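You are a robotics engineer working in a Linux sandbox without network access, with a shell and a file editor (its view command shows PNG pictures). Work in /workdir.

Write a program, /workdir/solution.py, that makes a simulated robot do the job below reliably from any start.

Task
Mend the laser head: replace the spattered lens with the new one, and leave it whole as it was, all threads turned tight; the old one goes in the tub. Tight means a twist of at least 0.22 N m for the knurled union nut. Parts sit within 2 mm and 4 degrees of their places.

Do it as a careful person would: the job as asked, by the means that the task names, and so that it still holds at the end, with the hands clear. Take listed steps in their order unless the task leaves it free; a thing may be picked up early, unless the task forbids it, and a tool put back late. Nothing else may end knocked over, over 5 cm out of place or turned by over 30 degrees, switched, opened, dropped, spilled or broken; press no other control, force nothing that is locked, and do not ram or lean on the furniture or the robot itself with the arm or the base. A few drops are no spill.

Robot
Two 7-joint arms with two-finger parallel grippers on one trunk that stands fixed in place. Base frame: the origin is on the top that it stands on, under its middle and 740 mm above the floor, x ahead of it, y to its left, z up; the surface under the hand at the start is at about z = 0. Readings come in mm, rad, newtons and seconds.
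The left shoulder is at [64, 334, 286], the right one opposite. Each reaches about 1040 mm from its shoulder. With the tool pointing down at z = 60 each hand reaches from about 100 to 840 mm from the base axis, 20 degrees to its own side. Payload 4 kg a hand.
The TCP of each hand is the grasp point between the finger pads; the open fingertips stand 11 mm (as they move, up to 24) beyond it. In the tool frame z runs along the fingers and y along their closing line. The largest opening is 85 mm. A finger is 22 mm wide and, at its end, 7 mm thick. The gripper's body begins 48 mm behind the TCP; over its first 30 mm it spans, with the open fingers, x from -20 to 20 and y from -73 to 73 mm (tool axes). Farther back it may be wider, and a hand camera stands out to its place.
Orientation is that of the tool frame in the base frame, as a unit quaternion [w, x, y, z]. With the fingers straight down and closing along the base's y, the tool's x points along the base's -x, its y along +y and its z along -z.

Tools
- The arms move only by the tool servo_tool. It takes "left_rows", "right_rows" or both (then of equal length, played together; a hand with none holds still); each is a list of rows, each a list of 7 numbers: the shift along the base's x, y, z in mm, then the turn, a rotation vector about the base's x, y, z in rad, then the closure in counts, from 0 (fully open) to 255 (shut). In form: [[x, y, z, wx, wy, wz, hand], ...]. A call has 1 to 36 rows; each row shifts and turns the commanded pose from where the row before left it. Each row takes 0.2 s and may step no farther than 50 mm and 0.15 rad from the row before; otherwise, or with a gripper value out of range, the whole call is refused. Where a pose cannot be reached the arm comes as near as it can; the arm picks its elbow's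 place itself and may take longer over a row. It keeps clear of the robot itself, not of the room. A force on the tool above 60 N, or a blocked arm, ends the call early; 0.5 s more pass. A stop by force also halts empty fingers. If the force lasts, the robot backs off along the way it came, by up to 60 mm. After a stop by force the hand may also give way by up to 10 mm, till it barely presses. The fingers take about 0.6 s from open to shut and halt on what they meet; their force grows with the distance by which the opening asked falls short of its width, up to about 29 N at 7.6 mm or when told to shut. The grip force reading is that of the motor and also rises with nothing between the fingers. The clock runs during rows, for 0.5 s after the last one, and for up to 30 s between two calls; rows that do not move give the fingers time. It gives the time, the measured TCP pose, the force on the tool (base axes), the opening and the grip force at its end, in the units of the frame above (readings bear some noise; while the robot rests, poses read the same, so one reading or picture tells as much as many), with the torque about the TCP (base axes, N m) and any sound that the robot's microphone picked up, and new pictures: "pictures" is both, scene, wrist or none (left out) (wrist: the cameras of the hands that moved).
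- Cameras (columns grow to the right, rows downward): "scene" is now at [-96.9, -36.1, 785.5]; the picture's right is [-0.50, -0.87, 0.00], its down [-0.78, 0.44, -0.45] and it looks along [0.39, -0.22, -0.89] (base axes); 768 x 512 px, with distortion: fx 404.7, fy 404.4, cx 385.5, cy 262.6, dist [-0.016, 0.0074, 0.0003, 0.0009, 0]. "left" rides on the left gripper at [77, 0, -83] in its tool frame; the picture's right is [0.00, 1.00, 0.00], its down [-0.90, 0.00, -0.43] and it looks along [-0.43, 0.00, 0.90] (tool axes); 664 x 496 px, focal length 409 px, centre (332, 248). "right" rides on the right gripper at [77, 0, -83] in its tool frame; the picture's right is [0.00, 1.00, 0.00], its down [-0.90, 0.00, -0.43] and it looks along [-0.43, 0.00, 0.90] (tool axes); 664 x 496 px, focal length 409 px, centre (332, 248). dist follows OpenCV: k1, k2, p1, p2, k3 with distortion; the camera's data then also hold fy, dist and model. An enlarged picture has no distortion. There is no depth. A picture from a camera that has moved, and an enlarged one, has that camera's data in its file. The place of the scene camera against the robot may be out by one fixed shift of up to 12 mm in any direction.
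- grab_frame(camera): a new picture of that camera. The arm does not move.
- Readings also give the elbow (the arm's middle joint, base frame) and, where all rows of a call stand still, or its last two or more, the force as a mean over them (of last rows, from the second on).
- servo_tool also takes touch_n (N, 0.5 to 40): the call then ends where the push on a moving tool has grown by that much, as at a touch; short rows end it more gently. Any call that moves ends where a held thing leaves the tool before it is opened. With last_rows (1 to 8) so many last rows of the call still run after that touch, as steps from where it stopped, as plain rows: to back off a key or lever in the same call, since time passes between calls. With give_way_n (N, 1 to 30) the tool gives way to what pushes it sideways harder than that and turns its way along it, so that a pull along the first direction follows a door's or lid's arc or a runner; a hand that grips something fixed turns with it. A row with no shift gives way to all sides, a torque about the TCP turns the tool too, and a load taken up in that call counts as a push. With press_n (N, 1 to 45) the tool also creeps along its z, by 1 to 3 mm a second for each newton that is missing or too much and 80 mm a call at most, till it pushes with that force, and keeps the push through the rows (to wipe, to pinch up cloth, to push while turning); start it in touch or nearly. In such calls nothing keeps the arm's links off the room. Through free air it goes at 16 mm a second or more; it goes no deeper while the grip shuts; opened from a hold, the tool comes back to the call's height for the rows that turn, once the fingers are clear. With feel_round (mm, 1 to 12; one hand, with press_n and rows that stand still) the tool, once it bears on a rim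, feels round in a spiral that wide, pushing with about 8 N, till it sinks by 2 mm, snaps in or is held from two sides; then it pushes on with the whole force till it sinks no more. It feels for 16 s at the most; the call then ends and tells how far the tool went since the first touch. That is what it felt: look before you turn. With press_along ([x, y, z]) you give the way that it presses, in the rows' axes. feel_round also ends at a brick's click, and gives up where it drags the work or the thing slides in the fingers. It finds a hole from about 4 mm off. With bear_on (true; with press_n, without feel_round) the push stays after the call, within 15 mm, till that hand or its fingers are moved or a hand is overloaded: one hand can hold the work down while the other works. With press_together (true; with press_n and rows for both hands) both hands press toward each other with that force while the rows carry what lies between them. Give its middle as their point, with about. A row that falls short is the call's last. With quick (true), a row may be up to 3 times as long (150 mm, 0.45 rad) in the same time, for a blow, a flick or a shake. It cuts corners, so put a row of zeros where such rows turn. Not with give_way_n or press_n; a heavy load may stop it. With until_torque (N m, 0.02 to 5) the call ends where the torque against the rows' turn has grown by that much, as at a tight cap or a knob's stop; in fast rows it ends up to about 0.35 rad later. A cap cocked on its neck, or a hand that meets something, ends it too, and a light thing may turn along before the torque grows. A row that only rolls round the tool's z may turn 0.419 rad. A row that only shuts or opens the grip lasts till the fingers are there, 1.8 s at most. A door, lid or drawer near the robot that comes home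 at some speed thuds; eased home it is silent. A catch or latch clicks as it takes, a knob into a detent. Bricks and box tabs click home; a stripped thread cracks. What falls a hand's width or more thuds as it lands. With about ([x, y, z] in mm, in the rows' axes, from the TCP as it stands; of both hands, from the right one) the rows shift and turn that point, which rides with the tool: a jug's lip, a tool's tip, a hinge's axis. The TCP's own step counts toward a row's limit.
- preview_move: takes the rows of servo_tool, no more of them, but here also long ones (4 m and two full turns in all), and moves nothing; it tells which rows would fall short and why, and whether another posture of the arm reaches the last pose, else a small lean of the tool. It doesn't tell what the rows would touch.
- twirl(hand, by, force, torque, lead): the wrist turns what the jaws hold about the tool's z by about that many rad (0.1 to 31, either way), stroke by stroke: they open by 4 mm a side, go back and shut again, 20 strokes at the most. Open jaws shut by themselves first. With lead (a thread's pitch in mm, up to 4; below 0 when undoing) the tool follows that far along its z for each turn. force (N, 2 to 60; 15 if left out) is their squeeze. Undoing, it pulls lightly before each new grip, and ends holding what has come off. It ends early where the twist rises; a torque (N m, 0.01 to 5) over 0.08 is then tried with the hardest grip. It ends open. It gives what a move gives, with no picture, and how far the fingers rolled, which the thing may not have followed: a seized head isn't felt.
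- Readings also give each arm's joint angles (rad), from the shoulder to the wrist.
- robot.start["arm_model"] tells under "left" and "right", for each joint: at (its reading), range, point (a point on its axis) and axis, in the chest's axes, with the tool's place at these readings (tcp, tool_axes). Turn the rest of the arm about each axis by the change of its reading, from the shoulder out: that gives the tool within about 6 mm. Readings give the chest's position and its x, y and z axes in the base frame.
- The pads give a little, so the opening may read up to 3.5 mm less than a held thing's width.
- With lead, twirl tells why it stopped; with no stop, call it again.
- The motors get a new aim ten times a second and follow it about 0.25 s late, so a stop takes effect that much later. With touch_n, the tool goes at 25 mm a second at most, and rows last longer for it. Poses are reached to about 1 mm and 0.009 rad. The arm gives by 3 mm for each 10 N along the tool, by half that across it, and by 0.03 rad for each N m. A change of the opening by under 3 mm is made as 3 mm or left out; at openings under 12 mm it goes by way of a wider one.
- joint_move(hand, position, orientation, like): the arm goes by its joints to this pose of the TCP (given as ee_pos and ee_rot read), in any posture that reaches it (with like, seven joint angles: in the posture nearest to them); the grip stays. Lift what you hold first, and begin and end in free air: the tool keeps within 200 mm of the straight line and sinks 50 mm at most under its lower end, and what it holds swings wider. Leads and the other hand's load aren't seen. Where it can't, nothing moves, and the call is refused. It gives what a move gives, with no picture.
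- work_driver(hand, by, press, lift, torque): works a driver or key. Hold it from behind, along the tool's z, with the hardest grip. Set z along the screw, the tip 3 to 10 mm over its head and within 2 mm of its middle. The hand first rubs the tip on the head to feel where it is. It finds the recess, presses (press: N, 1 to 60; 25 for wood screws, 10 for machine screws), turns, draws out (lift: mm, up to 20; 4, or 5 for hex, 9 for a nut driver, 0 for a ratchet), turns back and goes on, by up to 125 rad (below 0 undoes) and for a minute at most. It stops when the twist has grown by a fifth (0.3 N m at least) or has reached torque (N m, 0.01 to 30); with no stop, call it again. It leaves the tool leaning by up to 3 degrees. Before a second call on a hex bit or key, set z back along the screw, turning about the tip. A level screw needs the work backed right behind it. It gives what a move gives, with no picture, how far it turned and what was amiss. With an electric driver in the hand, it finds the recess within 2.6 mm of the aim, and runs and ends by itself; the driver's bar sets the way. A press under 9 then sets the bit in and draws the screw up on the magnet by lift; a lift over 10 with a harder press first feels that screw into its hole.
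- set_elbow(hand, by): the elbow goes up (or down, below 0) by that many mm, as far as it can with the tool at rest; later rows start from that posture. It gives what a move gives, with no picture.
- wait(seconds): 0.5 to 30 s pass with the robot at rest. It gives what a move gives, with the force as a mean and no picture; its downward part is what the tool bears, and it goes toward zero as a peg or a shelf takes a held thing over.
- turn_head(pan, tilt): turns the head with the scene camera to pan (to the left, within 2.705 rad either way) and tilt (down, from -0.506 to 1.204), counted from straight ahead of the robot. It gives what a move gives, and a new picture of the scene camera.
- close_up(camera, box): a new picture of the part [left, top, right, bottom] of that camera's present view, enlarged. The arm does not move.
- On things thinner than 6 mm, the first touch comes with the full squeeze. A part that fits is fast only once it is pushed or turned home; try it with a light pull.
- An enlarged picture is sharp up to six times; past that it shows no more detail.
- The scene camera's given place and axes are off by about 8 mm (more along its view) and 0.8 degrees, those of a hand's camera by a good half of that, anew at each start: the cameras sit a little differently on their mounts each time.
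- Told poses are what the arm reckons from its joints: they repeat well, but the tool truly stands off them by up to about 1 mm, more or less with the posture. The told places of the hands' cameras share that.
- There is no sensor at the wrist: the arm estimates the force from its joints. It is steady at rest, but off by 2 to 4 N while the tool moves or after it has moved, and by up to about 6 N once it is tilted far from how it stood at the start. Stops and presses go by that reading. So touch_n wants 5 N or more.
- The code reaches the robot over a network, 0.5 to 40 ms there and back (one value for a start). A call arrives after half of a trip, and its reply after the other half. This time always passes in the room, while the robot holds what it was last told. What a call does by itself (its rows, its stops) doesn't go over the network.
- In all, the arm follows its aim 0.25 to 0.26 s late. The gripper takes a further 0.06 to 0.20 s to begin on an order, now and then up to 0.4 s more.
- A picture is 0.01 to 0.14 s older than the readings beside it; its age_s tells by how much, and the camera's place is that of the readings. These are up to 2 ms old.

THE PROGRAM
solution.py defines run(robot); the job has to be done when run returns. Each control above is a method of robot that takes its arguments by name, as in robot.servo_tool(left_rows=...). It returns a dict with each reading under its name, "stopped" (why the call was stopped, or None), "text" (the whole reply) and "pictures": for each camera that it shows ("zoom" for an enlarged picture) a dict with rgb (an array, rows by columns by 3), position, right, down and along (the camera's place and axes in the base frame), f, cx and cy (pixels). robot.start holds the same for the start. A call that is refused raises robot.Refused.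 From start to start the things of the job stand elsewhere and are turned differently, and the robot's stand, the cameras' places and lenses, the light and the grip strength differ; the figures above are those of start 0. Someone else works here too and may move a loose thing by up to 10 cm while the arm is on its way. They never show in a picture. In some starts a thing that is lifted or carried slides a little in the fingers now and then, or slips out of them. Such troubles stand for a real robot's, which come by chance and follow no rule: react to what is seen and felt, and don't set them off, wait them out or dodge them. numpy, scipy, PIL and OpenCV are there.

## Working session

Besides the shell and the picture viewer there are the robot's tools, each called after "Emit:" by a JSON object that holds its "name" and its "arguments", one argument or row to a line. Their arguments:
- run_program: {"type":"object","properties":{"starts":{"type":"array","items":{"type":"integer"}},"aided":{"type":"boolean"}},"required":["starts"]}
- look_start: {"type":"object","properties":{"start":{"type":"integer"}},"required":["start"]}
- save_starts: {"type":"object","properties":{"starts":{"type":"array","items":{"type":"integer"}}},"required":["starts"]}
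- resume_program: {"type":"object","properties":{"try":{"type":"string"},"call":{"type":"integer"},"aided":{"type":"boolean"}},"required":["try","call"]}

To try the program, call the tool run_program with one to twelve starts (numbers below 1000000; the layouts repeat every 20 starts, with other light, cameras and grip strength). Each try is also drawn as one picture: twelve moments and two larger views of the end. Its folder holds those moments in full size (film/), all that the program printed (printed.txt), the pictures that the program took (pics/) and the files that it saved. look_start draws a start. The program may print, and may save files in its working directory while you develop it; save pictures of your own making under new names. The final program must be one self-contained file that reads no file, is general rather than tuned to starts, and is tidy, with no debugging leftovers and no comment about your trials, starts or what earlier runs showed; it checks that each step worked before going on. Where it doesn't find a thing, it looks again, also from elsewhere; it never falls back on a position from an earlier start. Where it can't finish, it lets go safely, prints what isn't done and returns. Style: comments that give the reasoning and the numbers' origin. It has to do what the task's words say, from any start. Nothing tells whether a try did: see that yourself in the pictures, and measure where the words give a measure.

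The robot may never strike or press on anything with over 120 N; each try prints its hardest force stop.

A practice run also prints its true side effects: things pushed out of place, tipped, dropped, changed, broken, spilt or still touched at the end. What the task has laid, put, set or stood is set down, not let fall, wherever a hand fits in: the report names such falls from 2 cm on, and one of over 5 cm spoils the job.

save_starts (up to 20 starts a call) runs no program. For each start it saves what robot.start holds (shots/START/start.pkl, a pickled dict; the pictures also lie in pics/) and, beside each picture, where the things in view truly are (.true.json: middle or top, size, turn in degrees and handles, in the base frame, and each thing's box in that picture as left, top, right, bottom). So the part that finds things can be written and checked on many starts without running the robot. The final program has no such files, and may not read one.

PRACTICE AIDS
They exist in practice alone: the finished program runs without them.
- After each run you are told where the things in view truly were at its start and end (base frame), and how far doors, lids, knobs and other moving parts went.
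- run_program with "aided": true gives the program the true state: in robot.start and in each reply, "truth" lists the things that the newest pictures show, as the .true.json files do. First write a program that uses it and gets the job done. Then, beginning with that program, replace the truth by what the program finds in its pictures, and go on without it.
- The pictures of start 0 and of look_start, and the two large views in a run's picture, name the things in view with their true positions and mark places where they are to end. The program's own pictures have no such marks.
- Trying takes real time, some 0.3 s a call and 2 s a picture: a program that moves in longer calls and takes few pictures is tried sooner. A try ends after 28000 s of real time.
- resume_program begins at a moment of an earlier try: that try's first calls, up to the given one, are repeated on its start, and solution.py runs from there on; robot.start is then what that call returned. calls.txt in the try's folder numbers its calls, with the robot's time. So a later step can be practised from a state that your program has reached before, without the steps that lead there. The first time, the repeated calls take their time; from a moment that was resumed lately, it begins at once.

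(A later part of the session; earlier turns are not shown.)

```bash
cd /workdir && cat src/c_find.py src/e_room.py
```

```text
def coverage(view, shape, pose, screens=()):
    """How well the picture's colours fill the shape and end with it: their overlap over their union."""
    middle = pose.point((shape.height + shape.z0.min()) / 2)
    size = (np.hypot(shape.radius, (shape.height - shape.z0.min()) / 2) + 4) * view.scale(middle)
    steps = np.linspace(-size, size, 28)
    pixels = view.project(middle) + np.stack(np.meshgrid(steps, steps), axis=-1).reshape(-1, 2)
    reach, face = meet(view, shape, pose, pixels)
    seen = view.shows(pixels)
    for other in screens:
        seen &= meet(view, *other, pixels)[0] >= np.minimum(reach, norm(middle - view.eye))
    stuff = shape.stuff[face]
    both = either = hidden = 0.0
    for name in set(shape.stuff) & {"blue", "copper", "brass", "dark", "window"}:
        wanted, found = stuff == name, view.sample(view.like(name), pixels)[:, 0]
        both += found[seen & wanted].sum()
        either += (seen & wanted).sum() + found[seen & (face < 0)].sum() / 2
        hidden += (~seen & wanted).sum()
    return both / max(either, hidden / 2, 1)


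def spots(view, stuff, radius, level):
    """The middles, in pixels, of patches of this stuff with about this radius, the plainest first."""
    size = radius * view.scale(view.on_level(np.array(view.clear.shape[::-1]) / 2, level))
    shrink = min(1.0, 6 / size)
    patch = cv2.resize(view.like(stuff) * view.clear, None, fx=shrink, fy=shrink, interpolation=cv2.INTER_AREA)
    patch = cv2.GaussianBlur(patch, (0, 0), 0.7 * size * shrink) - cv2.GaussianBlur(patch, (0, 0), 1.6 * size * shrink)
    rows, columns = np.nonzero((patch == cv2.dilate(patch, np.ones((7, 7)))) & (patch > 0.06))
    order = np.argsort(-patch[rows, columns])[:12]
    return (np.c_[columns, rows][order] + 0.5) / shrink - 0.5


Sighting = namedtuple("Sighting", "sure pose")


def best_sighting(sightings):
    return max(sightings, key=lambda found: found.sure, default=Sighting(0.0, None))


class Part:
    """A loose round part: how it looks, how it is gripped, and where it was last seen."""

    outline = None
    seat = None      # height of its underside on the whole head
    colour = None    # the stuff by which it is picked out,
    patch = None     # and the height and radius of that stuff on it
    width = None     # the opening that the fingers read on it
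    tip = None       # height of the fingertips over its underside, in a square grip
    waist = None     # height of the pads' middle in a leant grip
    lean = 0.8       # the most that the fingers can lean on it as it stands, with the camera clear of the bench
    sag = 0.0        # how far its axis points down when it lies on its side
    ends = (UP,)     # the ways that its axis points when it stands

    def __init__(self, name):
        self.name, self.shape = name, Shape(self.outline)
        # This far behind any grip on it, the fingertips are clear of it.
        self.depth = max(self.shape.height - self.tip, np.hypot(self.shape.radius, self.shape.height / 2) + 5) + 12
        self.pose = None
        self.seated = False    # whether it sits right on the head

    @property
    def middle(self):
        return self.pose.point(self.shape.height / 2)

    def lying(self, heading):
        """Its axis when it lies on its side with its top toward this heading."""
        return unit([np.cos(heading), np.sin(heading), -np.tan(self.sag)])

    def grasp(self, pose, axes):
        """The TCP's place for gripping it at this pose with the tool turned so."""
        along = -np.dot(axes[:, 2], pose.axis)
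        # The pads meet its axis 5 mm behind their tips. Their corners must stay off the end that it may stand on.
        height, spare = self.waist, 4 + 5 * abs(along) + 9 * np.sqrt(max(1 - along ** 2, 0))
        if along > 0.99:
            height = self.tip + 5
        elif abs(along) > 0.4:
            height = max(height, spare) if along > 0 else min(height, self.shape.height - spare)
        return pose.point(height) - (fingertip(self.width) - 5) * axes[:, 2]

    def fit_to(self, view, guess, reach, screens):
        return fit(view, self.shape, guess, FREE, reach, screens)

    def judge(self, view, guess, reach, screens=()):
        """Fit it near the guess; gives the pose and how well edges and colours bear that out, 0 to 1."""
        pose, agree = self.fit_to(view, guess, reach, screens)
        sure = min(agree, coverage(view, self.shape, pose, screens))
        dbg("judge", self.name, guess.foot, "->", pose.foot, "tilt", np.degrees(pose.tilt), agree, sure)  #D
        return Sighting(sure, pose)

    def sightings(self, view, supports, screens=()):
        """Its poses that this picture suggests, the best first.

        supports gives, for a pixel, the heights of what it could be resting on there.
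        """
        axes = [*self.ends, *map(self.lying, np.arange(24) * np.pi / 12)]
        rests = [self.shape.resting(np.zeros(3), axis) for axis in axes]
        found = []
        for pixel in spots(view, self.colour, self.patch[1], self.patch[0]):
            for level in supports(pixel):
                patches = [view.on_level(pixel, level + rest.point(self.patch[0])[2]) for rest in rests]
                guesses = [Pose(patch - self.patch[0] * axis, axis) for patch, axis in zip(patches, axes)]
                fill = [coverage(view, self.shape, guess, screens) for guess in guesses]
                for k in {*range(len(self.ends)), *np.argsort(fill)[-2:]}:
                    if fill[k] > max(0.25, 0.75 * max(fill)):
                        found.append(self.judge(view, guesses[k], 8.0, screens))
        return sorted(found, key=lambda f: -f.sure - 0.05 * f.pose.axis[2])


class Lens(Part):
    outline, seat, colour, patch = LENS_OUTLINE, 99.0, "blue", (8, 18)
    width, tip, waist, lean = 35.4, 5.5, 7.5, 0.6

    def __init__(self, name, clean):
        super().__init__(name)
        self.clean = clean

    def fit_to(self, view, guess, reach, screens):
        """Its two faces differ only in how deep the glass lies, which an enlarged picture shows."""
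        pose, agree = super().fit_to(view, guess, reach, screens)
        if agree > 0.4 and view.scale(pose.foot) > 3:
            flipped, better = super().fit_to(view, Pose(pose.point(self.shape.height), -pose.axis), 2.5, screens)
            if better > agree + 0.05:
                pose, agree = flipped, better
        return pose, agree if self.has_its_glass(view, pose) else 0.0

    def has_its_glass(self, view, pose):
        """The new lens's glass is bluish and the spattered one's brown; where none shows, it may be either."""
        pixels = view.project(pose.point(5.5) + np.mgrid[-9:10:2, -9:10:2, 0:1].reshape(3, -1).T @ pose.axes.T)
        pixels = pixels[(self.shape.stuff[meet(view, self.shape, pose, pixels)[1]] == "glass") & view.shows(pixels)]
        if len(pixels) < 12:
            return True
        red, _, blue = np.median(view.sample(view.rgb, pixels)[:, 0], axis=0) * USUAL_GREEN / view.bench
        return (blue > 0.85 * red) == self.clean


class Nozzle(Part):
    outline, seat, colour, patch = NOZZLE_OUTLINE, 108.0, "copper", (66, 10)
    width, tip, waist = 22.0, 26.0, 37.0
    sag = 0.17    # from its collar down to its cone


class Nut(Part):
    outline, seat, colour, patch = NUT_OUTLINE, 96.0, "dark", (17.5, 26.7)
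    # The square grip is shallow, so that the nozzle's tip stays clear of the palm as the nut goes over it.
    width, tip, waist = 53.5, 24.0, 17.5
    ends = (UP, -UP)


# ---------------------------------------------------------------- the bench

CELL = 2.0
CORNER = np.array([-100.0, -650.0])    # the map covers all that the arms reach in front of the robot
GRID = np.stack(np.meshgrid(CORNER[0] + CELL * np.arange(450), CORNER[1] + CELL * np.arange(650), indexing="ij"), -1)

# Half length, half width and height of the head's plate, body, side plates and hose fittings.
HEAD_BOXES = [(50, 65, 11), (32, 32, 90), (20, 46, 46), (47, 18, 40)]
TUB_HALF, TUB_RIM, TUB_FLOOR = np.array([52.5, 47.5]), 32.0, 4.0


def cells(points):
    index = np.rint((np.asarray(points)[..., :2] - CORNER) / CELL).astype(int)
    return tuple(np.moveaxis(np.clip(index, 0, np.array(GRID.shape[:2]) - 1), -1, 0))


def disc(radius):
    return cv2.getStructuringElement(cv2.MORPH_ELLIPSE, (2 * round(radius / CELL) + 1,) * 2)


def distance_to(mask):
    return CELL * cv2.distanceTransform((~mask).astype(np.uint8), cv2.DIST_L2, 5)


def in_box(points, middle, heading, half):
    local = (points - middle[:2]) @ turn(heading * UP)[:2, :2]
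    return (abs(local) <= half).all(axis=-1)


def from_above(view, stuff, z):
    """The picture's colour map laid out on the bench's grid, at this height."""
    pixels = view.project(np.dstack([GRID, np.full(GRID.shape[:2], z)]))
    return (view.sample(view.like(stuff), pixels) > 0.5) & view.shows(pixels)


def find_tub(view, near=None):
    """The tub's middle and heading, from its red rim; None unless the picture shows the whole of it."""
    red = cv2.morphologyEx(from_above(view, "red", TUB_RIM).astype(np.uint8), cv2.MORPH_CLOSE, disc(4))
    found = []
    for outline in cv2.findContours(red, cv2.RETR_EXTERNAL, cv2.CHAIN_APPROX_SIMPLE)[0]:
        middle, size, degrees = cv2.minAreaRect((CORNER + CELL * outline[:, 0, ::-1]).astype(np.float32))
        # The near wall's outside shows too, and adds up to 20 mm on the camera's side.
        if 85 < min(size) and max(size) < 128 and cv2.contourArea(outline) * CELL ** 2 > 0.5 * size[0] * size[1]:
            found.append((np.array(middle), np.radians(degrees) + (np.pi / 2 if size[1] > size[0] else 0)))
    near = view.eye if near is None else near
    return min(found, key=lambda tub: norm(tub[0] - near[:2]), default=None)


class Bench:
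    """What stands where: bare top, head, tub, leaflet and loose parts, as heights on a grid."""

    def __init__(self, views, head):
        self.head = head
        self.bare = np.any([from_above(view, "bench", 0.0) for view in views], axis=0)
        self.bare = cv2.morphologyEx(self.bare.astype(np.uint8), cv2.MORPH_CLOSE, disc(3)) > 0    # scratches
        self.tub = None
        from_post = np.linalg.norm(GRID, axis=-1)
        post = np.select([from_post < 42, from_post < 60], [270.0, 40.0])    # the robot's own, and its foot
        self.fixed = np.max([self.leaflet(), self.head_heights(), post], axis=0)

    def head_heights(self):
        near = np.linalg.norm(GRID - self.head[:2], axis=-1) < 85
        heading = min(np.radians(np.arange(0, 180, 2)),
                      key=lambda h: self.bare[near][in_box(GRID[near], self.head, h, HEAD_BOXES[0][:2])].sum())
        neck = 102 * (np.linalg.norm(GRID - self.head[:2], axis=-1) < 23)
        return np.max([neck] + [box[2] * in_box(GRID, self.head, heading, box[:2]) for box in HEAD_BOXES], axis=0)

    def leaflet(self):
        """The leaflet leans back from its foot, 265 mm up in 150; its foot is the longest straight end of the green."""
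        large = cv2.morphologyEx((~self.bare).astype(np.uint8), cv2.MORPH_OPEN, disc(70)) > 0
        offset = GRID - self.head[:2]
        border = offset[large & (distance_to(self.bare) <= CELL) & (np.linalg.norm(offset, axis=-1) < 450)]
        lines = []
        for heading in np.radians(np.arange(-50, 51)):
            back = np.array([np.cos(heading), np.sin(heading)])
            votes, depths = np.histogram(border @ back, np.arange(60, 360, 2))
            votes = np.convolve(votes, [1, 1, 1], "same")
            lines.append((votes.max(), depths[votes.argmax()], heading))
        votes, depth, heading = max(lines)
        dbg("leaflet", votes, depth, np.degrees(heading))  #D
        if votes * CELL < 100:
            return 270.0 * large
        behind = offset @ [np.cos(heading), np.sin(heading)] - depth
        return np.clip(10 + behind * 265 / 150, 0, 270) * ~self.bare

    def heights(self, parts):
        top = self.fixed.astype(np.float32)
        if self.tub:
            walls = in_box(GRID, *self.tub, TUB_HALF) & ~in_box(GRID, *self.tub, TUB_HALF - 5)
            top = np.maximum(top, TUB_RIM * walls + TUB_FLOOR * (in_box(GRID, *self.tub, TUB_HALF) & ~walls))
        for part in parts:
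            points = part.shape.points(part.pose, CELL)
            np.maximum.at(top, cells(points), points[:, 2])
        return top.astype(np.float32)


class Room:
    """Tells how far a hand keeps from all that stands on the bench."""

    def __init__(self, heights):
        self.heights = heights
        self.layers = []
        for margin in (2, 4, 6, 10, 14, 20):
            grown = cv2.dilate(heights, disc(margin))
            self.layers.append((margin, grown + np.where(grown > 12, margin, 1.0)))

    def clearance(self, points):
        index = cells(points)
        return max([margin for margin, top in self.layers if (points[:, 2] >= top[index]).all()], default=0)
```

```bash
cd /workdir && sed -n 1,370p src/f_job.py
```

```text
# ---------------------------------------------------------------- the job

SURE = 0.5          # a part that is there gets 0.7 or more from Part.judge, and other things under 0.3
HIGH = 300.0        # the fingers clear the leaflet and all else with the TCP at this height
LOOSE = 95.0        # loose parts may have been moved unseen, so the hand crosses above the tallest, of 84 mm
STEEPEST = -0.42    # the tool leans 65 degrees at most; beyond that the wrist comes near the bench
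PITCH = 1.5         # of the union nut's thread
NUT_FREE = 102.0    # height of the nut's underside when it rests on the neck, off the thread
TIGHT = 0.38        # N m: the 0.22 asked for, and as much again as the torque reading may be off

Plan = namedtuple("Plan", "place axes stops")


class Job:
    def __init__(self, robot):
        self.robot = robot
        # The left arm does the work where it can: the tub stands under the right one's shoulder.
        self.arms = [Arm(robot, "left"), Arm(robot, "right")]
        self.old, self.new = Lens("spattered lens", clean=False), Lens("new lens", clean=True)
        self.nozzle, self.nut = Nozzle("nozzle"), Nut("union nut")
        self.parts = [self.old, self.new, self.nozzle, self.nut]
        self.wanted = [self.new, self.nozzle, self.nut]
        self.stack = [self.old, self.nozzle, self.nut]    # what is on the head, from below
        self.tight = True
        self.doubted = [self.new]    # parts that have to be looked for
        self.shunned = []            # poses of the tool that have come to nothing
        self.bench = None

    # ------------------------------------------------------------ getting to know the bench

    def scene_views(self):
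        """The scene camera's view as it stands, then straight ahead and to either side."""
        for pan in (None, 0.0, -0.7, 0.7):
            reply = self.robot.grab_frame(camera="scene") if pan is None else self.robot.turn_head(pan=pan, tilt=1.1)
            picture = reply["pictures"]["scene"]
            yield View(picture, np.array(picture["position"]), camera_axes(picture), bench_colour(picture))

    def head_shape(self):
        outlines = [raised(part.outline, part.seat) for part in self.stack]
        return Shape(*outlines[1:]) if self.nut in self.stack else Shape(NECK_OUTLINE, *outlines)

    def heads_in(self, view):
        """Where a copper cone stands over a dark nut with bench all round, unlike those drawn on the leaflet."""
        shape, found = self.head_shape(), []
        ring = 100 * np.array([[np.cos(a), np.sin(a), 0] for a in np.arange(24) * np.pi / 12])
        for pixel in spots(view, "copper", 10, 175):
            foot = at(view.on_level(pixel, 175), 0)
            green = view.sample(view.like("bench"), view.project(foot + ring)).mean()
            found.append((green * coverage(view, shape, Pose(foot, UP)), foot))
        return [foot for score, foot in sorted(found, key=lambda f: -f[0]) if score > 0.2 and 90 < foot[0] < 600]

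    def find_head(self):
        """Find the head in the scene camera's picture, then with the hand's. Gives the wide views from above it."""
        arm = self.arm
        for each in self.arms:
            self.rest(each)
        for scene in self.scene_views():
            for foot in self.heads_in(scene)[:2]:
                try:
                    arm.go(at(foot, HIGH), arm.wound(foot, -WINDING))
                    for head in self.heads_in(arm.look())[:1]:
                        return self.calibrate(head)
                except Setback as why:
                    print(f"Looking on, as {why}.")
                self.rest(arm)
        raise Trouble("the laser head was not found")

    def calibrate(self, head):
        """Look at the head from all round, and find the mount of the camera that makes these views agree.

        Gives the wide views, which also show the bench.
        """
        arm, shape = self.arm, self.head_shape()
        windings = np.linspace(-WINDING, WINDING, 4)
        arm.go(at(head, HIGH), arm.wound(head, -WINDING))
        shots = []
        for height, winding in [(HIGH, w) for w in windings] + [(220.0, w) for w in windings[::-1]]:
            arm.go(at(head, height))
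            arm.wind(winding)
            view = arm.look() if height == HIGH else arm.look_at(at(head, shape.height - 45), 60)
            shots.append((view, arm.place, arm.axes))

        def apply(x):
            """x: the mount's shift and turn, the head's place, and the arm's own small error in each view."""
            camera = arm.camera[0] + x[:3], arm.camera[1] @ turn(x[3:6])
            for k, (view, place, axes) in enumerate(shots):
                view.eye, view.axes = place + axes @ camera[0] + at(x[8 + 2 * k:], 0), axes @ camera[1]
            return camera, Pose(at(head[:2] + x[6:8], 0), UP)

        def errors(x, edges, spread):
            pose = apply(x)[1]
            off = np.concatenate([misfit(view, pose, e) for (view, _, _), e in zip(shots, edges)]) / spread
            return np.r_[0.45 * np.sign(off) * np.sqrt(np.log1p(off ** 2)), x / expected]

        # The task gives about 4 mm and 8 mrad for the mount, and up to 1 mm for the arm.
        expected = np.r_[[4.0] * 3, [0.008] * 3, 30, 30, [0.3] * (2 * len(shots))]
        x = np.zeros(len(expected))
        for reach in (14, 10, 6, 4, 2.5, 1.5, 1, 0.8):
            pose = apply(x)[1]
            edges = [find_edges(view, shape, pose, reach) for view, _, _ in shots]
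            x = least_squares(errors, x, x_scale=expected, args=(edges, reach / 5), max_nfev=5).x
        camera, pose = apply(x)
        agree = np.mean([(abs(misfit(view, pose, e)) < 0.5).sum() / max(e.tried, 1)
                         for (view, _, _), e in zip(shots, edges)])
        dbg("calib", arm.side, x[:3], x[3:6] * 1000, pose.foot, abs(x[8:]).max(), agree)  #D
        if agree < 0.4:
            raise Setback("the views of the head do not agree")
        arm.camera, arm.head = camera, pose.foot
        return [view for view, _, _ in shots[:4]]

    def prepare(self):
        """Map the bench, and calibrate both hands' cameras while the whole head is there to do it on."""
        left, right = self.arms
        views = self.find_head()
        self.bench, right.head = Bench(views, left.head), left.head
        self.bench.tub = next(filter(None, (find_tub(view, left.head) for view in views)), None)
        for part in self.stack:
            self.note(part, Pose(at(left.head, part.seat), UP))
        best = best_sighting(found for view in views for found in self.sightings(view, self.new))
        if best.sure > SURE:
            self.note(self.new, best.pose)
        dbg_truth("first", self.new, best)  #D
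        try:
            self.use(right)
            self.calibrate(left.head)
        except Setback as why:
            print(f"The right camera stays as it was given, as {why}.")

    # ------------------------------------------------------------ keeping track of the parts

    def note(self, part, pose):
        """Record where a part was seen, whether that is on the head, and whether it sits right there."""
        part.pose, offset = pose, norm((pose.foot - self.arm.head)[:2])
        highest = NUT_FREE if part is self.nut and not self.tight else part.seat
        part.seated = offset < 2.5 and pose.tilt < 0.05 and part.seat - 3 < pose.foot[2] < highest + 3
        on_head = norm((part.middle - self.arm.head)[:2]) < 45 and part.middle[2] > 85
        if on_head and part not in self.stack:
            self.stack.append(part)
        elif not on_head and part in self.stack:
            self.stack.remove(part)
        self.doubted = [p for p in self.doubted if p is not part]

    def in_tub(self):
        old, tub = self.old, self.bench.tub
        return bool(tub) and old is not self.arm.load and old.middle[2] < TUB_RIM and in_box(
            old.middle[:2], *tub, TUB_HALF - 8)

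    def screens(self, part):
        """What may hide a part from the camera: the head's neck and the other parts."""
        arm = self.arm
        others = [(p.shape, arm.grip.carried_by(arm.place, arm.axes) if p is arm.load else p.pose)
                  for p in self.parts if p is not part and p.pose]
        return others + [(Shape(NECK_OUTLINE), Pose(arm.head, UP))]

    def sightings(self, view, part):
        """Where this picture shows the part, nearly whole, on the bench or on the head."""
        twins = [p.middle for p in self.parts if p is not part and p.colour == part.colour and p not in self.doubted]

        def supports(pixel):
            low, high = (view.on_level(pixel, level + part.patch[0]) for level in (0.0, part.seat))
            on_bench = norm(low[:2]) < 850 and bool(self.bench.fixed[cells(view.on_level(pixel, part.patch[1]))] < 60)
            return [0.0] * on_bench + [part.seat] * (norm((high - self.arm.head)[:2]) < 45)

        return [found for found in part.sightings(view, supports, self.screens(part))
                if view.shows(view.project(part.shape.points(found.pose))).mean() > 0.75
                and all(norm(found.pose.point(part.shape.height / 2) - twin) > 12 for twin in twins)]

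    def examine(self, part, guess):
        """A close look for the part at about this pose, however it may have come to lie there."""
        shape = part.shape
        view = self.arm.look_at(guess.point(shape.height / 2), max(shape.radius + 20, shape.height * 0.7))
        best = part.judge(view, guess, 6.0, self.screens(part))
        if best.sure < 0.7:
            best = best_sighting([best] + self.sightings(view, part)[:1])
        dbg_truth("see", part, best)  #D
        return best

    def see(self, part):
        """Measure the part where it should be; if it is not there, it has to be looked for."""
        best = self.examine(part, part.pose)
        if best.sure < SURE:
            self.doubted.append(part)
            raise Setback(f"the {part.name} is not where it should be")
        self.note(part, best.pose)

    def look_about(self):
        """A wide look before the hand goes down, as someone may have moved a thing into its way."""
        view, moved = self.arm.look(), []
        for part in self.parts:
            if part.pose and part not in self.stack and part is not self.arm.load:
                if coverage(view, part.shape, part.pose, self.screens(part)) < 0.5:
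                    best = best_sighting(self.sightings(view, part)[:1])
                    if best.sure > 0.6 and norm(best.pose.foot - part.pose.foot) > 10:
                        dbg_truth("about", part, best)  #D
                        self.note(part, best.pose)
                        moved.append(part.name)
        tub = find_tub(view, self.bench.head)
        if tub and (not self.bench.tub or norm(tub[0] - self.bench.tub[0]) > 25):
            self.bench.tub = tub
            moved.append("tub")
        if moved:
            raise Setback(f"the {' and the '.join(moved)} had been moved")

    def look_round(self, place, height=HIGH):
        """Wide views to all sides from over this place, by whichever free arm gets there."""
        for winding in (0.8, -0.8, -WINDING + 0.1, WINDING - 0.1):
            for arm in [self.arm] if self.arm.load else self.arms:
                above = at(place, height)
                if arm.reaches(above, FINGERS_DOWN):
                    self.use(arm)
                    if not arm.load:
                        arm.open_to(85)
                    best = self.best_of([(0.0, above, arm.wound(above, winding))], self.room(), arm.gap, 0.0)
                    if best:
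                        self.travel(best)
                        yield arm.look()
                        break

    def likely_places(self, last, colour, radius):
        """Where to look for a thing: where it was, round the head, where the scene camera hints, and farther out."""
        def places():
            yield from (last, self.bench.head)
            self.rest(self.arm)
            for scene in list(self.scene_views()):
                for pixel in spots(scene, colour, radius, 10)[:3]:
                    yield scene.on_level(pixel, 10)
            for x, y in ((-60, 170), (-60, -170), (120, 280), (120, -280), (40, 420), (40, -420)):
                yield self.bench.head + [x, y, 0]

        tried = []
        for place in places():
            if all(norm((place - other)[:2]) > 50 for other in tried) and self.bench.fixed[cells(place)] < 150:
                tried.append(place)
                yield place

    def search(self, part):
        for place in self.likely_places(part.middle if part.pose else self.bench.head, part.colour, part.patch[1]):
            best = best_sighting([])
            for view in self.look_round(place):
                for rough in self.sightings(view, part)[:1]:
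                    if rough.sure > 0.3:
                        best = best_sighting([best, self.examine(part, rough.pose)])
                if best.sure > 0.75:
                    break
            if best.sure > SURE:
                return self.note(part, best.pose)
        raise Trouble(f"the {part.name} was not found")

    def locate_tub(self):
        last = at(self.bench.tub[0], 0) if self.bench.tub else self.bench.head
        for place in self.likely_places(last, "red", 50):
            for height in (170.0, HIGH):
                for view in self.look_round(place, height):
                    self.bench.tub = find_tub(view, place)
                    dbg("tub", self.bench.tub)  #D
                    if self.bench.tub:
                        return
        raise Trouble("the tub was not found")

    # ------------------------------------------------------------ getting about

    def room(self, without=None):
        return Room(self.bench.heights([p for p in self.parts if p.pose and p not in (without, self.arm.load)]))

    def route(self, arm, goal, room):
        """Stops up, across and down to the goal's poses, as low as keeps 20 mm from everything; or None."""
        points = hand_points(arm.gap)
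        if arm.load:
            points = np.vstack([points, arm.load.shape.points(arm.grip)])
        (start, start_axes), (end, end_axes) = arm.aim, goal[0]
        lowest = LOOSE - min((points @ axes.T)[:, 2].min() for axes in (start_axes, end_axes))
        heights = [0.0] * (norm(end - start) < 30) + [*np.arange(lowest, HIGH, 25), HIGH]
        over_head = [(at(self.bench.head, HIGH), arm.wound(self.bench.head, 0.0))]
        ways = [(z, [], z) for z in heights] + [(a, over_head, b) for a in (lowest, HIGH) for b in (lowest, HIGH)]
        tries = []
        for first, detour, last in ways:
            stops = [(at(start, max(start[2], first)), start_axes), *detour, (at(end, max(end[2], last)), end_axes)]
            crossing = arm.path(stops, 15.0)[len(arm.path(stops[:1], 15.0)) - 1:]
            if tries.count(bool(detour)) < 2 and all(arm.reaches(*stop) for stop in stops[1:]) and (
                    first == last == HIGH or all(room.clearance(p + points @ a.T) >= 20 for p, a in crossing)):
                if arm.can_follow(stops + goal):
                    return stops + goal[:1]
                tries.append(bool(detour))
        return None

    def travel(self, plan):
        arm, stops, step = self.arm, plan.stops, 30.0 if self.arm.load else 45.0
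        if plan.place[2] < LOOSE < stops[-2][0][2]:
            arm.follow(arm.path(stops[:-1], step))
            self.look_about()
            stops = stops[-1:]
        arm.follow(arm.path(stops, step))

    def go_to(self, place, axes):
        stops = self.route(self.arm, [(place, axes)], self.room())
        if not stops:
            raise Setback(f"the {self.arm.side} arm finds no way there")
        self.travel(Plan(place, axes, stops))

    def rest(self, arm):
        """Up, and out to its own side, where it is clear of the other arm and of the scene camera's view."""
        place = np.array([280.0, arm.sign * 660.0, 430.0])
        goal = [(place, arm.wound(place, 0.0))]
        if norm(arm.aim[0] - place) > 10:
            stops = self.bench and self.route(arm, goal, self.room())
            arm.follow(arm.path(stops or [(at(arm.aim[0], max(arm.aim[0][2], HIGH)), arm.aim[1])] + goal))

    def use(self, arm):
        if arm is not self.arm:
            self.rest(self.arm)
            self.arm = arm

    def ranked(self, arm, choices, room, gap, back):
        """Those of these (cost, place, axes) that are in reach and clear up to back mm behind, the best first."""
        points, found = hand_points(gap), []
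        for cost, place, axes in choices:
            winding = abs(arm.winding(place, axes))
            if axes[2, 2] < STEEPEST and arm.reaches(place, axes) and winding <= WINDING:
                clear = min(room.clearance(place - b * axes[:, 2] + points @ axes.T) for b in (0, back / 2, back))
                failed = sum(norm(place - p) < 15 and norm(turn_of(axes @ a.T)) < 0.5 for p, a in self.shunned)
                if clear:
                    found.append((cost + winding + 40 / clear + 25 * failed, place, axes))
        return sorted(found, key=lambda choice: choice[0])

    def best_of(self, choices, room, gap, back):
        """The best choice that the working arm truly gets to, with the way to back mm behind it."""
        ranked, whole_room, refused = self.ranked(self.arm, choices, room, gap, back), self.room(), []
        for cost, place, axes in ranked:
            if len(refused) < 8 and all(norm(place - p) > 30 or norm(turn_of(axes @ a.T)) > 0.3 for p, a in refused):
                stops = self.route(self.arm, [(place - back * axes[:, 2], axes), (place, axes)], whole_room)
                if stops:
                    dbg("best", self.arm.side, cost, place, self.arm.winding(place, axes), axes[:, 2], len(ranked))  #D
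                    return Plan(place, axes, stops)
                refused.append((place, axes))
        return None

    # ------------------------------------------------------------ picking up

    def grasps(self, part, pose, leans):
        """Grips with the fingers closing across the part's axis, and leant from it by these angles."""
        for heading in np.arctan2(pose.axis[1], pose.axis[0]) + np.arange(24) * np.pi / 12:
            for lean in {*leans, *(-np.array(leans))}:
                axes = pose.axes @ tool_axes(heading) @ turn([0, lean, 0])
                yield 15 * angle_between(axes[:, 2], -UP), part.grasp(pose, axes), axes

    def approach(self, part, gap):
        """Bring a hand to just behind a grip on the part, and give that grip.

        Best is a square grip. A leant one can still stand the part up; any other can lay it down anew,
        on its side and turned so that the next grip is such a one.
        """
        room, side = self.room(part), np.pi / 2 + part.sag
        kinds = [[0.0], [*np.arange(part.lean, 0.1, -0.2)], [side - 0.3, side, side + 0.3, np.pi - part.lean]]
        for leans in [sum(kinds, [np.pi])] if part is self.old else kinds:    # any way up will do in the tub
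            choices = list(self.grasps(part, part.pose, leans))
            for arm in self.arms:
                if self.ranked(arm, choices, room, gap, part.depth):
                    self.use(arm)
                    arm.open_to(gap)
                    best = self.best_of(choices, room, gap, part.depth)
                    if best:
                        self.travel(best)
                        return best
        self.doubted.append(part)
        raise Setback(f"no hand gets at the {part.name}")

    def pick(self, part):
        gap = max(part.width + 12, 2 * part.shape.radius + 8)
        expected = part.pose
```

```bash
cd /workdir && sed -n 371,720p src/f_job.py; cat dev/dbg.py dev/x2.py dev/x3.py dev/build.sh dev/ed.py dev/lg.sh dev/sh.py dev/vt.py
```

```text
        plan = self.approach(part, gap)
        self.see(part)
        if norm(part.pose.foot - expected.foot) > 6 or angle_between(part.pose.axis, expected.axis) > 0.12:
            raise Setback(f"the {part.name} lies otherwise than it seemed")
        arm, axes = self.arm, plan.axes
        if max(part.pose.tilt, expected.tilt) > 0.05:
            axes = turn(swing(expected.axis, part.pose.axis)) @ axes
        place = part.grasp(part.pose, axes)
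        self.shunned.append((place, axes))
        arm.go(place - np.dot(place - arm.aim[0], axes[:, 2]) * axes[:, 2], axes)
        if arm.go(place, step=5.0, touch_n=7) and norm(arm.place - place) > 3:
            raise Setback(f"the fingers met something on their way to the {part.name}")
        self.take(part)
        self.shunned.pop()
        arm.go(arm.aim[0] + 20 * UP, step=6.0)

    def take(self, part):
        arm = self.arm
        arm.open_to(0)
        if abs(arm.gap - part.width) > 3.5:
            self.doubted.append(part)
            raise Setback(f"the fingers did not close on the {part.name}")
        arm.load, arm.grip = part, part.pose.seen_from(arm.place, arm.axes)
        if part in self.stack:
            self.stack.remove(part)

    def check_grip(self):
        """Measure how the load sits in the fingers, for it may slide or swing there at any time."""
        arm, part = self.arm, self.arm.load
        guess = arm.grip.carried_by(arm.place, arm.axes)
        view = arm.look_at(guess.point(part.shape.height / 2), max(part.shape.radius + 14, part.shape.height * 0.75))
        best = part.judge(view, guess, 6.0, self.screens(part))
        if best.sure < 0.6:
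            pads = arm.place + (fingertip(arm.gap) - 5) * arm.axes[:, 2]
            swung = [guess.seen_from(pads, np.eye(3)).carried_by(pads + 5 * arm.axes[:, 2], turn(a * arm.axes[:, 1]))
                     for a in (-0.6, -0.3, 0.0, 0.3, 0.6)]
            best = best_sighting([best] + [part.judge(view, pose, 10.0, self.screens(part)) for pose in swung])
        dbg_truth("grip", part, best)  #D
        if best.sure > 0.35:
            arm.grip = best.pose.seen_from(arm.place, arm.axes)
        dbg("   in hand", arm.grip.foot, np.degrees(arm.grip.axis[:2]))  #D

    # ------------------------------------------------------------ putting down

    def holding_at(self, pose, axes):
        """The tool's place, and its axes near these, that bring the load to this pose."""
        grip = self.arm.grip
        axes = turn(swing(axes @ grip.axis, pose.axis)) @ axes
        return pose.foot - axes @ grip.foot, axes

    def lower(self, pose, looks):
        """Bring the load down to this pose, looking at it at these heights. Tells how high it met something."""
        arm = self.arm
        for height in looks:
            if arm.go(*self.holding_at(pose.lifted(height), arm.aim[1]), step=5.0, touch_n=7):
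                break
            self.check_grip()
        else:
            arm.go(*self.holding_at(pose.lifted(height), arm.aim[1]))
            arm.go(arm.aim[0] - (height + 6) * UP, step=2.0, touch_n=6)
        return arm.grip.carried_by(arm.place, arm.axes).foot[2] - pose.foot[2]

    def release(self):
        arm, part = self.arm, self.arm.load
        arm.load = None
        self.note(part, arm.grip.carried_by(arm.place, arm.axes))
        self.doubted.append(part)    # until it has been seen there
        arm.open_to(part.width + 12)
        arm.advance(-part.depth, step=15.0)
        self.see(part)

    def ways_to_rest(self, spot, room):
        """(cost, place, axes) for the load at this spot: upright if the grip allows, else ready to be stood up."""
        arm, part = self.arm, self.arm.load
        for heading in np.arange(12) * np.pi / 6:
            axes = tool_axes(heading)
            toward = axes @ arm.grip.axis
            lying = part.shape.resting(spot, part.lying(np.arctan2(toward[1], toward[0])))
            yield (0.0, *self.holding_at(part.shape.resting(spot, UP), axes))
            if part is self.old:
                # It may lie any way in the tub, and a leant hand reaches farther.
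                for cost, axis in ((0.0, -UP), (10.0, lying.axis), (15.0, unit(UP + 0.4 * unit(arm.shoulder - spot)))):
                    yield (cost, *self.holding_at(part.shape.resting(spot, axis), axes))
            elif abs(toward[2]) < 0.9:
                then = self.ranked(arm, self.grasps(part, lying, [part.lean]), room, part.width + 12, part.depth)
                yield (40 + (then[0][0] if then else 60), *self.holding_at(lying, axes))

    def set_down(self, spots_wanted):
        """Rest the load on the best of these (cost, place) that the hand can reach."""
        arm, part = self.arm, self.arm.load
        self.check_grip()
        room = self.room()
        choices = [(cost + extra, place, axes) for cost, spot in spots_wanted
                   for extra, place, axes in self.ways_to_rest(spot, room)]
        best = self.best_of(choices, room, part.width + 12, 45.0)
        if not best:
            raise Setback(f"there is no way to set the {part.name} down")
        pose = arm.grip.carried_by(best.place, best.axes)
        self.travel(best)
        short = self.lower(pose, [12.0])
        dbg("set down", part.name, pose.foot, pose.axis, short)  #D
        if short > 8:
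            self.shunned.append(best[:2])
            raise Setback(f"the {part.name} met something on its way down")
        self.release()

    def park(self):
        """On a bare place near the head, with room round it for the hand and for a neighbour that gets moved."""
        bare, free = distance_to(~self.bench.bare), distance_to(self.room().heights > 0)
        from_head = np.linalg.norm(GRID - self.bench.head[:2], axis=-1)
        from_shoulder = np.linalg.norm(GRID - self.arms[0].shoulder[:2], axis=-1)
        cost = 0.03 * from_head - 0.15 * np.minimum(free, 90) - 0.1 * np.minimum(bare, 60)
        cost[(bare < 32) | (free < 45) | (GRID[..., 0] < 120) | (from_shoulder < 260) | (from_shoulder > 680)] = np.inf
        found = []
        while len(found) < 6 and np.isfinite(cost.min()):
            best = np.unravel_index(cost.argmin(), cost.shape)
            found.append((cost[best], at(GRID[best], 0)))
            cost[np.linalg.norm(GRID - GRID[best], axis=-1) < 60] = np.inf
        self.set_down(found)

    def put_in_tub(self):
        self.locate_tub()
        self.set_down([(0.0, at(self.bench.tub[0], TUB_FLOOR))])

    def look_at_head(self):
        """Tells whether the head bears what it should, and finds its axis afresh with the arm as it stands now."""
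        arm, shape = self.arm, self.head_shape()
        view = arm.look_at(at(arm.head, (shape.height + 99) / 2), 35 + (shape.height - 99) / 3)
        pose, agree = fit(view, shape, Pose(arm.head, UP), STANDING, 2.5)
        dbg("head", pose.foot, agree)  #D
        if agree > SURE:
            arm.head = pose.foot
        return agree > SURE

    def put_on_head(self):
        arm, part = self.arm, self.arm.load
        self.check_grip()
        if angle_between(arm.grip.axis, -UP) > 0.12:
            return self.park()    # to take it again, squarely
        pose = Pose(at(arm.head, NUT_FREE if part is self.nut else part.seat), UP)
        # It starts clear over what is on the head, with a last look just before it has to fit in.
        looks = [100.0, 72.0] if part is self.nut else [25.0, 10.0]
        axes = arm.wound(pose.foot, WINDING - 0.4 if part is self.nut else 0.0)
        self.go_to(*self.holding_at(pose.lifted(looks[0]), axes))
        for _ in range(4):
            short = self.lower(pose, looks)
            dbg("on head", part.name, short, arm.force)  #D
            if short < 2:
                break
            arm.go(arm.aim[0] + 8 * UP)
            looks = [short + 8]
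        self.release()
        if part.seated and part is not self.nut:
            self.look_at_head()

    # ------------------------------------------------------------ the union nut

    def feel_tip(self, winding):
        """The nozzle's tip stands in the way of the palm: touch it, to grip the nut as deep as that allows."""
        self.use(self.arms[0])
        arm = self.arm
        arm.open_to(66)
        self.go_to(at(arm.head, 225), arm.wound(arm.head, winding))
        arm.go(at(arm.head, 152), step=5.0, touch_n=7)
        arm.go(at(arm.head, 140), step=1.5, touch_n=6)
        dbg("tip", arm.place, arm.force)  #D
        if arm.place[2] > 148:    # the tip is 192 mm up and the palm 48 mm behind the TCP
            self.doubted.append(self.nut)
            raise Setback("the hand met something over the head")
        return arm.place[2] + 1.0

    def regrip(self, winding, height, squeeze=10.0):
        """Let go of the nut, wind the wrist, and take it again, asking for so many mm less than its width."""
        arm = self.arm
        arm.open_to(66)
        arm.go(at(arm.head, height + 1))
        arm.wind(winding)
        arm.go(at(arm.head, height))
        arm.open_to(self.nut.width - squeeze)
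        dbg("regrip", arm.place, arm.gap, arm.force, arm.torque)  #D
        if abs(arm.gap - self.nut.width) > 4.5:
            self.doubted.append(self.nut)
            raise Setback("the fingers did not close on the union nut")

    def nut_is_free(self):
        """Pull 4 mm: on its thread the nut holds the hand back with some 10 N, and off it, it comes along."""
        arm = self.arm
        start = arm.place[2]
        arm.advance(-4.0, step=2.0)
        dbg("pull", arm.place[2] - start, arm.force, arm.gap)  #D
        free = arm.place[2] - start > 2.8 and arm.force[2] > -4
        arm.advance(4.0, step=2.0)
        return free

    def unscrew(self):
        lowest, stroke = self.feel_tip(-WINDING), 2 * WINDING
        arm = self.arm
        # From tight it takes four turns, a little over five strokes.
        first_pull, self.tight, self.nut.seated = 5 if self.tight else 0, False, False
        for count in range(12):
            self.regrip(-WINDING, lowest)
            if count >= first_pull and self.nut_is_free():
                self.nut.pose = Pose(at(arm.head, NUT_FREE), UP)
                self.take(self.nut)
                arm.go(arm.aim[0] + 25 * UP, step=5.0)
                self.check_grip()
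                arm.go(arm.aim[0] + 85 * UP, step=10.0)
                return
            arm.roll(stroke, rise=PITCH * stroke / (2 * np.pi))
        raise Setback("the union nut does not come off")

    def bears_twist(self, height):
        """With a fresh, hard grip, turn on in small steps. Tells whether the nut then holds against the twist."""
        arm = self.arm
        self.regrip(0.0, height)
        slack = arm.torque[2]
        for _ in range(10):
            arm.roll(-0.012)
            dbg("twist", arm.torque[2], slack, arm.winding(arm.place, arm.axes), arm.gap)  #D
            if min(arm.torque[2], arm.torque[2] - slack) > TIGHT:
                return True
        return False

    def screw_tight(self):
        lowest, stroke = self.feel_tip(WINDING), 2 * WINDING
        arm, sink = self.arm, PITCH * stroke / (2 * np.pi)
        for count in range(12):
            self.regrip(WINDING, lowest + sink)
            stopped = arm.roll(-stroke, rise=-sink, until_torque=0.3)
            dbg("stroke", count, stopped, arm.winding(*arm.aim), arm.torque, arm.force)  #D
            if stopped and self.bears_twist(lowest):
                self.tight = True
                break
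        arm.open_to(66)
        arm.go(at(arm.head, 220))
        self.doubted.append(self.nut)
        self.see(self.nut)    # a nut that is tight while still high is cocked, and has to come off again
        if not self.tight:
            self.nut.seated = False
            raise Setback("the union nut does not get tight")

    # ------------------------------------------------------------ what to do next

    def in_order(self):
        """Whether all that is on the head belongs there and sits right."""
        return self.stack == self.wanted[:len(self.stack)] and all(part.seated for part in self.stack)

    def step(self):
        """Do the next thing that the state of the work calls for. Tells whether the job is done."""
        load, due = self.arm.load, self.wanted[len(self.stack):][:1]
        doubted = [part for part in self.doubted if part not in self.stack[:-1]]
        dbg("STEP load", load and load.name, [p.name + "?" * (not p.seated) for p in self.stack], [p.name for p in doubted])  #D
        if load is self.old:
            self.put_in_tub()
        elif load:
            (self.put_on_head if self.in_order() and load in due else self.park)()
        elif doubted:
            self.search(doubted[0])
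        elif not self.in_order():
            top = self.stack[-1]
            threaded = top is self.nut and norm((top.pose.foot - self.arm.head)[:2]) < 4 and top.pose.foot[2] < 108
            self.unscrew() if threaded else self.pick(top)
        elif not self.in_tub():
            self.pick(self.old)
        elif due:
            self.pick(*due)
        elif not self.tight:
            self.screw_tight()
        else:
            self.locate_tub()
            self.see(self.old)
            return self.in_tub()
        return False

    def back_off(self):
        """After a setback: out of touch with whatever the hand has met."""
        arm = self.arm
        if arm.load:
            arm.go(arm.aim[0] + 15 * UP, step=5.0)
        elif arm.aim[0][2] < 200:
            arm.open_to(min(arm.gap + 12, 85))
            arm.advance(-40, step=10.0)

    def work(self):
        self.prepare()
        setbacks = 0
        # With nothing amiss the job takes 15 steps, and a fall adds up to six.
        for _ in range(100):
            try:
                if self.step():
                    return
                continue
            except Slip as slip:
                # It may have struck the head as it fell.
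                self.doubted += [slip.part] + self.stack[-1:]
                print(f"Looking for it, as {slip}.")
                dbg("SLIP", slip, slip.part.pose.foot)  #D
            except (Setback, self.robot.Refused) as why:
                print(f"Once more, as {why}.")
                dbg("SETBACK", why)  #D
            setbacks += 1
            if setbacks > 30:
                break
            try:
                self.back_off()
            except Slip as slip:
                self.doubted.append(slip.part)
            except Setback:
                pass
        raise Trouble("too much went wrong")

    def let_go(self):
        """Lower what the hand still holds until it rests on something, and leave it there."""
        arm = self.arm
        arm.go(at(arm.aim[0], 15.0), step=5.0, touch_n=6)
        arm.load = None
        arm.open_to(85)

    def wind_up(self):
        """Empty the hands and take them clear, and tell what is left undone."""
        for action in (self.park, self.let_go, lambda: self.rest(self.arm)):
            if self.arm.load or action not in (self.park, self.let_go):
                try:
                    action()
                except (Setback, self.robot.Refused) as why:
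                    print(f"While clearing up, {why}.")
        undone = [f"the {part.name} is not in its place on the head" for part in self.wanted
                  if part not in self.stack or not part.seated]
        undone += ["the union nut is not tight"] * (not self.tight)
        undone += ["the spattered lens is not in the tub"] * (not (self.bench and self.in_tub()))
        print("Not done: " + "; ".join(undone) + "." if undone else "The laser head is mended.")
        dbg("DONE", undone)  #D


def run(robot):
    robot = dbg_robot(robot)  #D
    job = Job(robot)
    dbg_job(job)  #D
    try:
        job.work()
    except (Trouble, Setback, robot.Refused) as why:
        print(f"Stopping, as {why}.")
        dbg("TROUBLE", why)  #D
    job.wind_up()
import pickle, time, traceback, builtins, sys
np.set_printoptions(suppress=True, precision=2, linewidth=250)
_out = open('out.txt', 'w'); _S = dict(t=0, truth=[], n=0, calls=0, job=None, T={})
def dbg(*a):
    builtins.print('%6.1f #%d' % (_S['t'], _S['calls']), *[round(float(x), 2) if isinstance(x, (float, np.floating)) else x for x in a], file=_out, flush=True)
_N = {'nozzle': 'welding nozzle', 'union nut': 'knurled union nut'}
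def dbg_truth(tag, part, best):
    sure, pose = best
    if pose is None: return dbg(tag.upper(), part.name, 'none')
    t = [t for t in _S['truth'] if t['name'] == _N.get(part.name, part.name)]
    c = pose.point(part.shape.height / 2)
    dbg(tag.upper(), part.name, 'c', c, 'tilt', np.degrees(pose.tilt), 'sure', sure, *(['ERR', (c - t[0]['centre']).round(1), 'true tilt', t[0]['tilt']] if t else []))
def dbg_view(arm, view, picture):
    j = _S['job']; f = sys._getframe(2).f_code.co_name
    pic = dict(picture); pic['rgb'] = cv2.imencode('.jpg', picture['rgb'], [cv2.IMWRITE_JPEG_QUALITY, 97, cv2.IMWRITE_JPEG_SAMPLING_FACTOR, cv2.IMWRITE_JPEG_SAMPLING_FACTOR_444])[1]
    e = dict(pic=pic, tag=f, eye=view.eye, axes=view.axes, green=arm.green, place=arm.place, R=arm.axes, gap=arm.gap, truth=_S['truth'], side=arm.side, load=arm.load and arm.load.name, grip=arm.grip and tuple(arm.grip), poses={p.name: p.pose and tuple(p.pose) for p in j.parts}, head=arm.head, t=_S['t'])
    with open('log.pkl', 'ab') as o: pickle.dump(e, o)
    dbg('pic', _S['n'], f); _S['n'] += 1
    return view
def dbg_job(job): _S['job'] = job
class _Proxy:
    def __init__(s, robot): s._r = robot; s.start = robot.start; s.Refused = robot.Refused
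    def __getattr__(s, name):
        f = getattr(s._r, name)
        def call(**kw):
            r = f(**kw); _S['calls'] += 1
            _S['t'] = r.get('time_s', _S['t'])
            if r.get('truth') is not None:
                _S['truth'] = r['truth']
                for t in r['truth']:
                    c = np.array(t.get('centre', t.get('top'))); o = _S['T'].get(t['name']); j = _S['job']
                    held = j and j.arm.load and _N.get(j.arm.load.name, j.arm.load.name) == t['name']
                    if o is not None and not held and o[1] is False and norm(c - o[0]) > 7: dbg('MOVED', t['name'], o[0], c, t.get('tilt'), 'hand', j.arm.place)
                    _S['T'][t['name']] = (c, bool(held))
            if name == 'servo_tool':
                sd = 'left' if 'left_rows' in kw else 'right'; _S['q'] = (sd, np.array(r[sd + '_joint angles']), np.array(r[sd + '_elbow']))
                if _S.get('verbose') or ('short' in r['text'] and not r['stopped']): dbg('   q', *_S['q'], r[sd + '_ee_pos'], len(kw[sd + '_rows']), [l[:200] for l in r['text'].split('\n') if 'short' in l])
            if r['stopped']: dbg('   stopped:', r['stopped'][:140])
            if name == 'preview_move' and 'every row' not in r['text']: dbg('   preview:', r['text'][:140])
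            if name == 'servo_tool':
                for l in r['text'].split('\n'):
                    if any(w in l for w in ('sound', 'thud', 'click', 'crack', 'heard')): dbg('   ', l[:150])
            return r
        return call
def dbg_robot(robot): return _Proxy(robot)
_run = run
def run(robot):
    try: _run(robot)
    except Exception:
        dbg('CRASH', traceback.format_exc()); raise
def _run(robot):
    robot = dbg_robot(robot); job = Job(robot); dbg_job(job)
    left=job.arm
    views = job.find_head(); job.bench=Bench(views,left.head)
    for part in job.stack: job.note(part, Pose(at(left.head, part.seat), UP))
    arm=left; nut=job.nut
    arm.open_to(66)
    best=job.best_of(list(job.grasps(nut,nut.pose,[0.5])),job.room(nut),66,nut.depth)
    job.travel(best)
    dbg('touch',arm.go(best.place,step=5.0,touch_n=7),arm.place-best.place)
    arm.open_to(0); h0=heading_of(arm.axes); c0=heading_of(arm.aim[1])
    def log(tag): dbg(tag,round(heading_of(arm.aim[1])-c0,3),str(round(heading_of(arm.axes)-h0,3)),arm.torque,arm.force,arm.gap)
    log('grip')
    for i in range(24):
        arm.swivel(arm.head,0.015); log('ccw')
    arm.look_at(nut.middle,60)
    for i in range(45):
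        arm.swivel(arm.head,-0.015); log('cw')
        if arm.torque[2]>0.9: break
    arm.open_to(66); log('open'); arm.advance(-nut.depth); job.rest(arm)
def _run(robot):
    robot = dbg_robot(robot); job = Job(robot); dbg_job(job); _S['verbose']=True
    left=job.arm
    for a in job.arms: job.rest(a)
    foot=np.array([275.,50,0]) if robot.start['truth'] and abs([t for t in robot.start['truth'] if 'nut' in t['name']][0]['centre'][1]-50)<5 else np.array([175.,-100,0])
    left.go(at(foot, HIGH), left.wound(foot, -WINDING)); left.go(at(foot,230))
    for step in (0.41,0.24,0.14):
        dbg('step',step)
        for w in (WINDING,-WINDING,WINDING,-WINDING):
            try: left.roll(w-left.winding(*left.aim),step=step)
            except Setback: dbg('short')
        r=robot.set_elbow(hand='left',by=300); left.note(r); dbg('elbow',np.array(r['left_joint angles']),r['left_elbow'],left.place,r['text'][:150].replace('\n',' | '))
        left.go(at(foot,230),left.wound(foot,-WINDING))
#!/bin/bash
cd /workdir
if [ "$1" = final ]; then cat src/[a-z]_*.py | grep -v '#D$' > solution.py; else cat src/[a-z]_*.py dev/dbg.py > solution.py; fi
python3 -c "import ast;ast.parse(open('/workdir/solution.py').read())"
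def sub(path, old, new):
    path='/workdir/src/'+path
    s=open(path).read(); assert s.count(old)==1,(path,old,s.count(old)); open(path,'w').write(s.replace(old,new))
#!/bin/bash
# short log: dev/lg.sh RUNPREFIX [pattern]
for d in /workdir/runs/$1*; do echo "== $(basename $d)"; grep -E "${2:-SLIP|SETBACK|TROUBLE|CRASH|DONE|MOVED|Error|preview|thud|crack}" $d/out.txt | cut -c1-${3:-170}; done
exec(open('/workdir/dev/vt.py').read())
ims=[]; P=parts()
for a in sys.argv[1:]:
    if '_' in a: L=load(a); continue
    e=L[int(a.rstrip('p'))]; v=viewof(e)
    im=draw(v,[(P[n].shape,Pose(*p)) for n,p in e['poses'].items() if p and n!=e['load']] if a.endswith('p') else [])
    cv2.putText(im,'%s %s'%(a,e['tag']),(5,20),0,0.6,(255,255,0),2); ims.append(im)
sheet(ims,c=2 if len(ims) in(2,4) else 3 if len(ims)>1 else 1)
import pickle,sys,numpy as np,cv2
exec(open('/workdir/src/a_head.py').read()); exec(open('/workdir/src/b_vision.py').read())
np.set_printoptions(suppress=True,precision=2,linewidth=200)
def benchcol(rgb):
    a=rgb[::4,::4].reshape(-1,3).astype(np.float32); m=(a[:,1]>a[:,0]*1.15)&(a[:,1]>a[:,2]*1.04)
    return np.median(a[m],0)
def draw(view,items,k=1):
    im=cv2.resize(np.clip(view.rgb,0,255).astype(np.uint8),None,fx=k,fy=k,interpolation=cv2.INTER_CUBIC)
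    for shape,pose in items:
        pts,t=shape.lines(pose.axes.T@(view.eye-pose.foot),1.0); w=pose.foot+pts@pose.axes.T; px=view.project(w)
        far,_=meet(view,shape,pose,px); ok=far>np.linalg.norm(w-view.eye,axis=1)-1.5
        for u in px[ok]: cv2.circle(im,tuple(np.round((u+.5)*k-.5).astype(int)),0,(255,255,0),-1)
        e=find_edges(view,shape,pose,1.0)
        for u in e.targets: cv2.circle(im,tuple(np.round((u+.5)*k-.5).astype(int)),1,(255,0,255),-1)
    return im
def sheet(ims,c=3,out='/tmp/a.png',W=1600):
    from PIL import Image
    h,w=ims[0].shape[:2]; ims=[cv2.resize(i,(w,h)) if i.shape[:2]!=(h,w) else i for i in ims]
    while len(ims)%c: ims.append(0*ims[0])
    S=Image.fromarray(np.vstack([np.hstack(ims[i:i+c]) for i in range(0,len(ims),c)]))
    if S.width>W: S=S.resize((W,int(S.height*W/S.width)),Image.LANCZOS)
    S.save(out)
def dbg(*a): 
    if VERB: print(*[np.round(x,2) if isinstance(x,(float,np.floating,np.ndarray)) else x for x in a])
VERB=False
def dbg_view(a,v,p): return v
exec(open('/workdir/src/c_find.py').read()); exec(open('/workdir/src/d_arm.py').read())
def dbg_truth(*a): pass
exec(open('/workdir/src/e_room.py').read()); exec(open('/workdir/src/f_job.py').read())
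def load(run):
    L=[]
    with open(f'/workdir/runs/{run}/log.pkl','rb') as f:
        while True:
            try: L.append(pickle.load(f))
            except EOFError: return L
def viewof(e):
    pic=dict(e['pic']); pic['rgb']=cv2.imdecode(pic['rgb'],1)
    return View(pic,e['eye'],e['axes'],e['green'],[e['place']+h@e['R'].T for h in finger_hulls(e['gap'])])
class _R: pass
def parts():
    import types
    j=Job.__new__(Job); A=globals()['Arm']; globals()['Arm']=lambda *a:None
    Job.__init__(j,None); globals()['Arm']=A
    return {p.name:p for p in j.parts}
```

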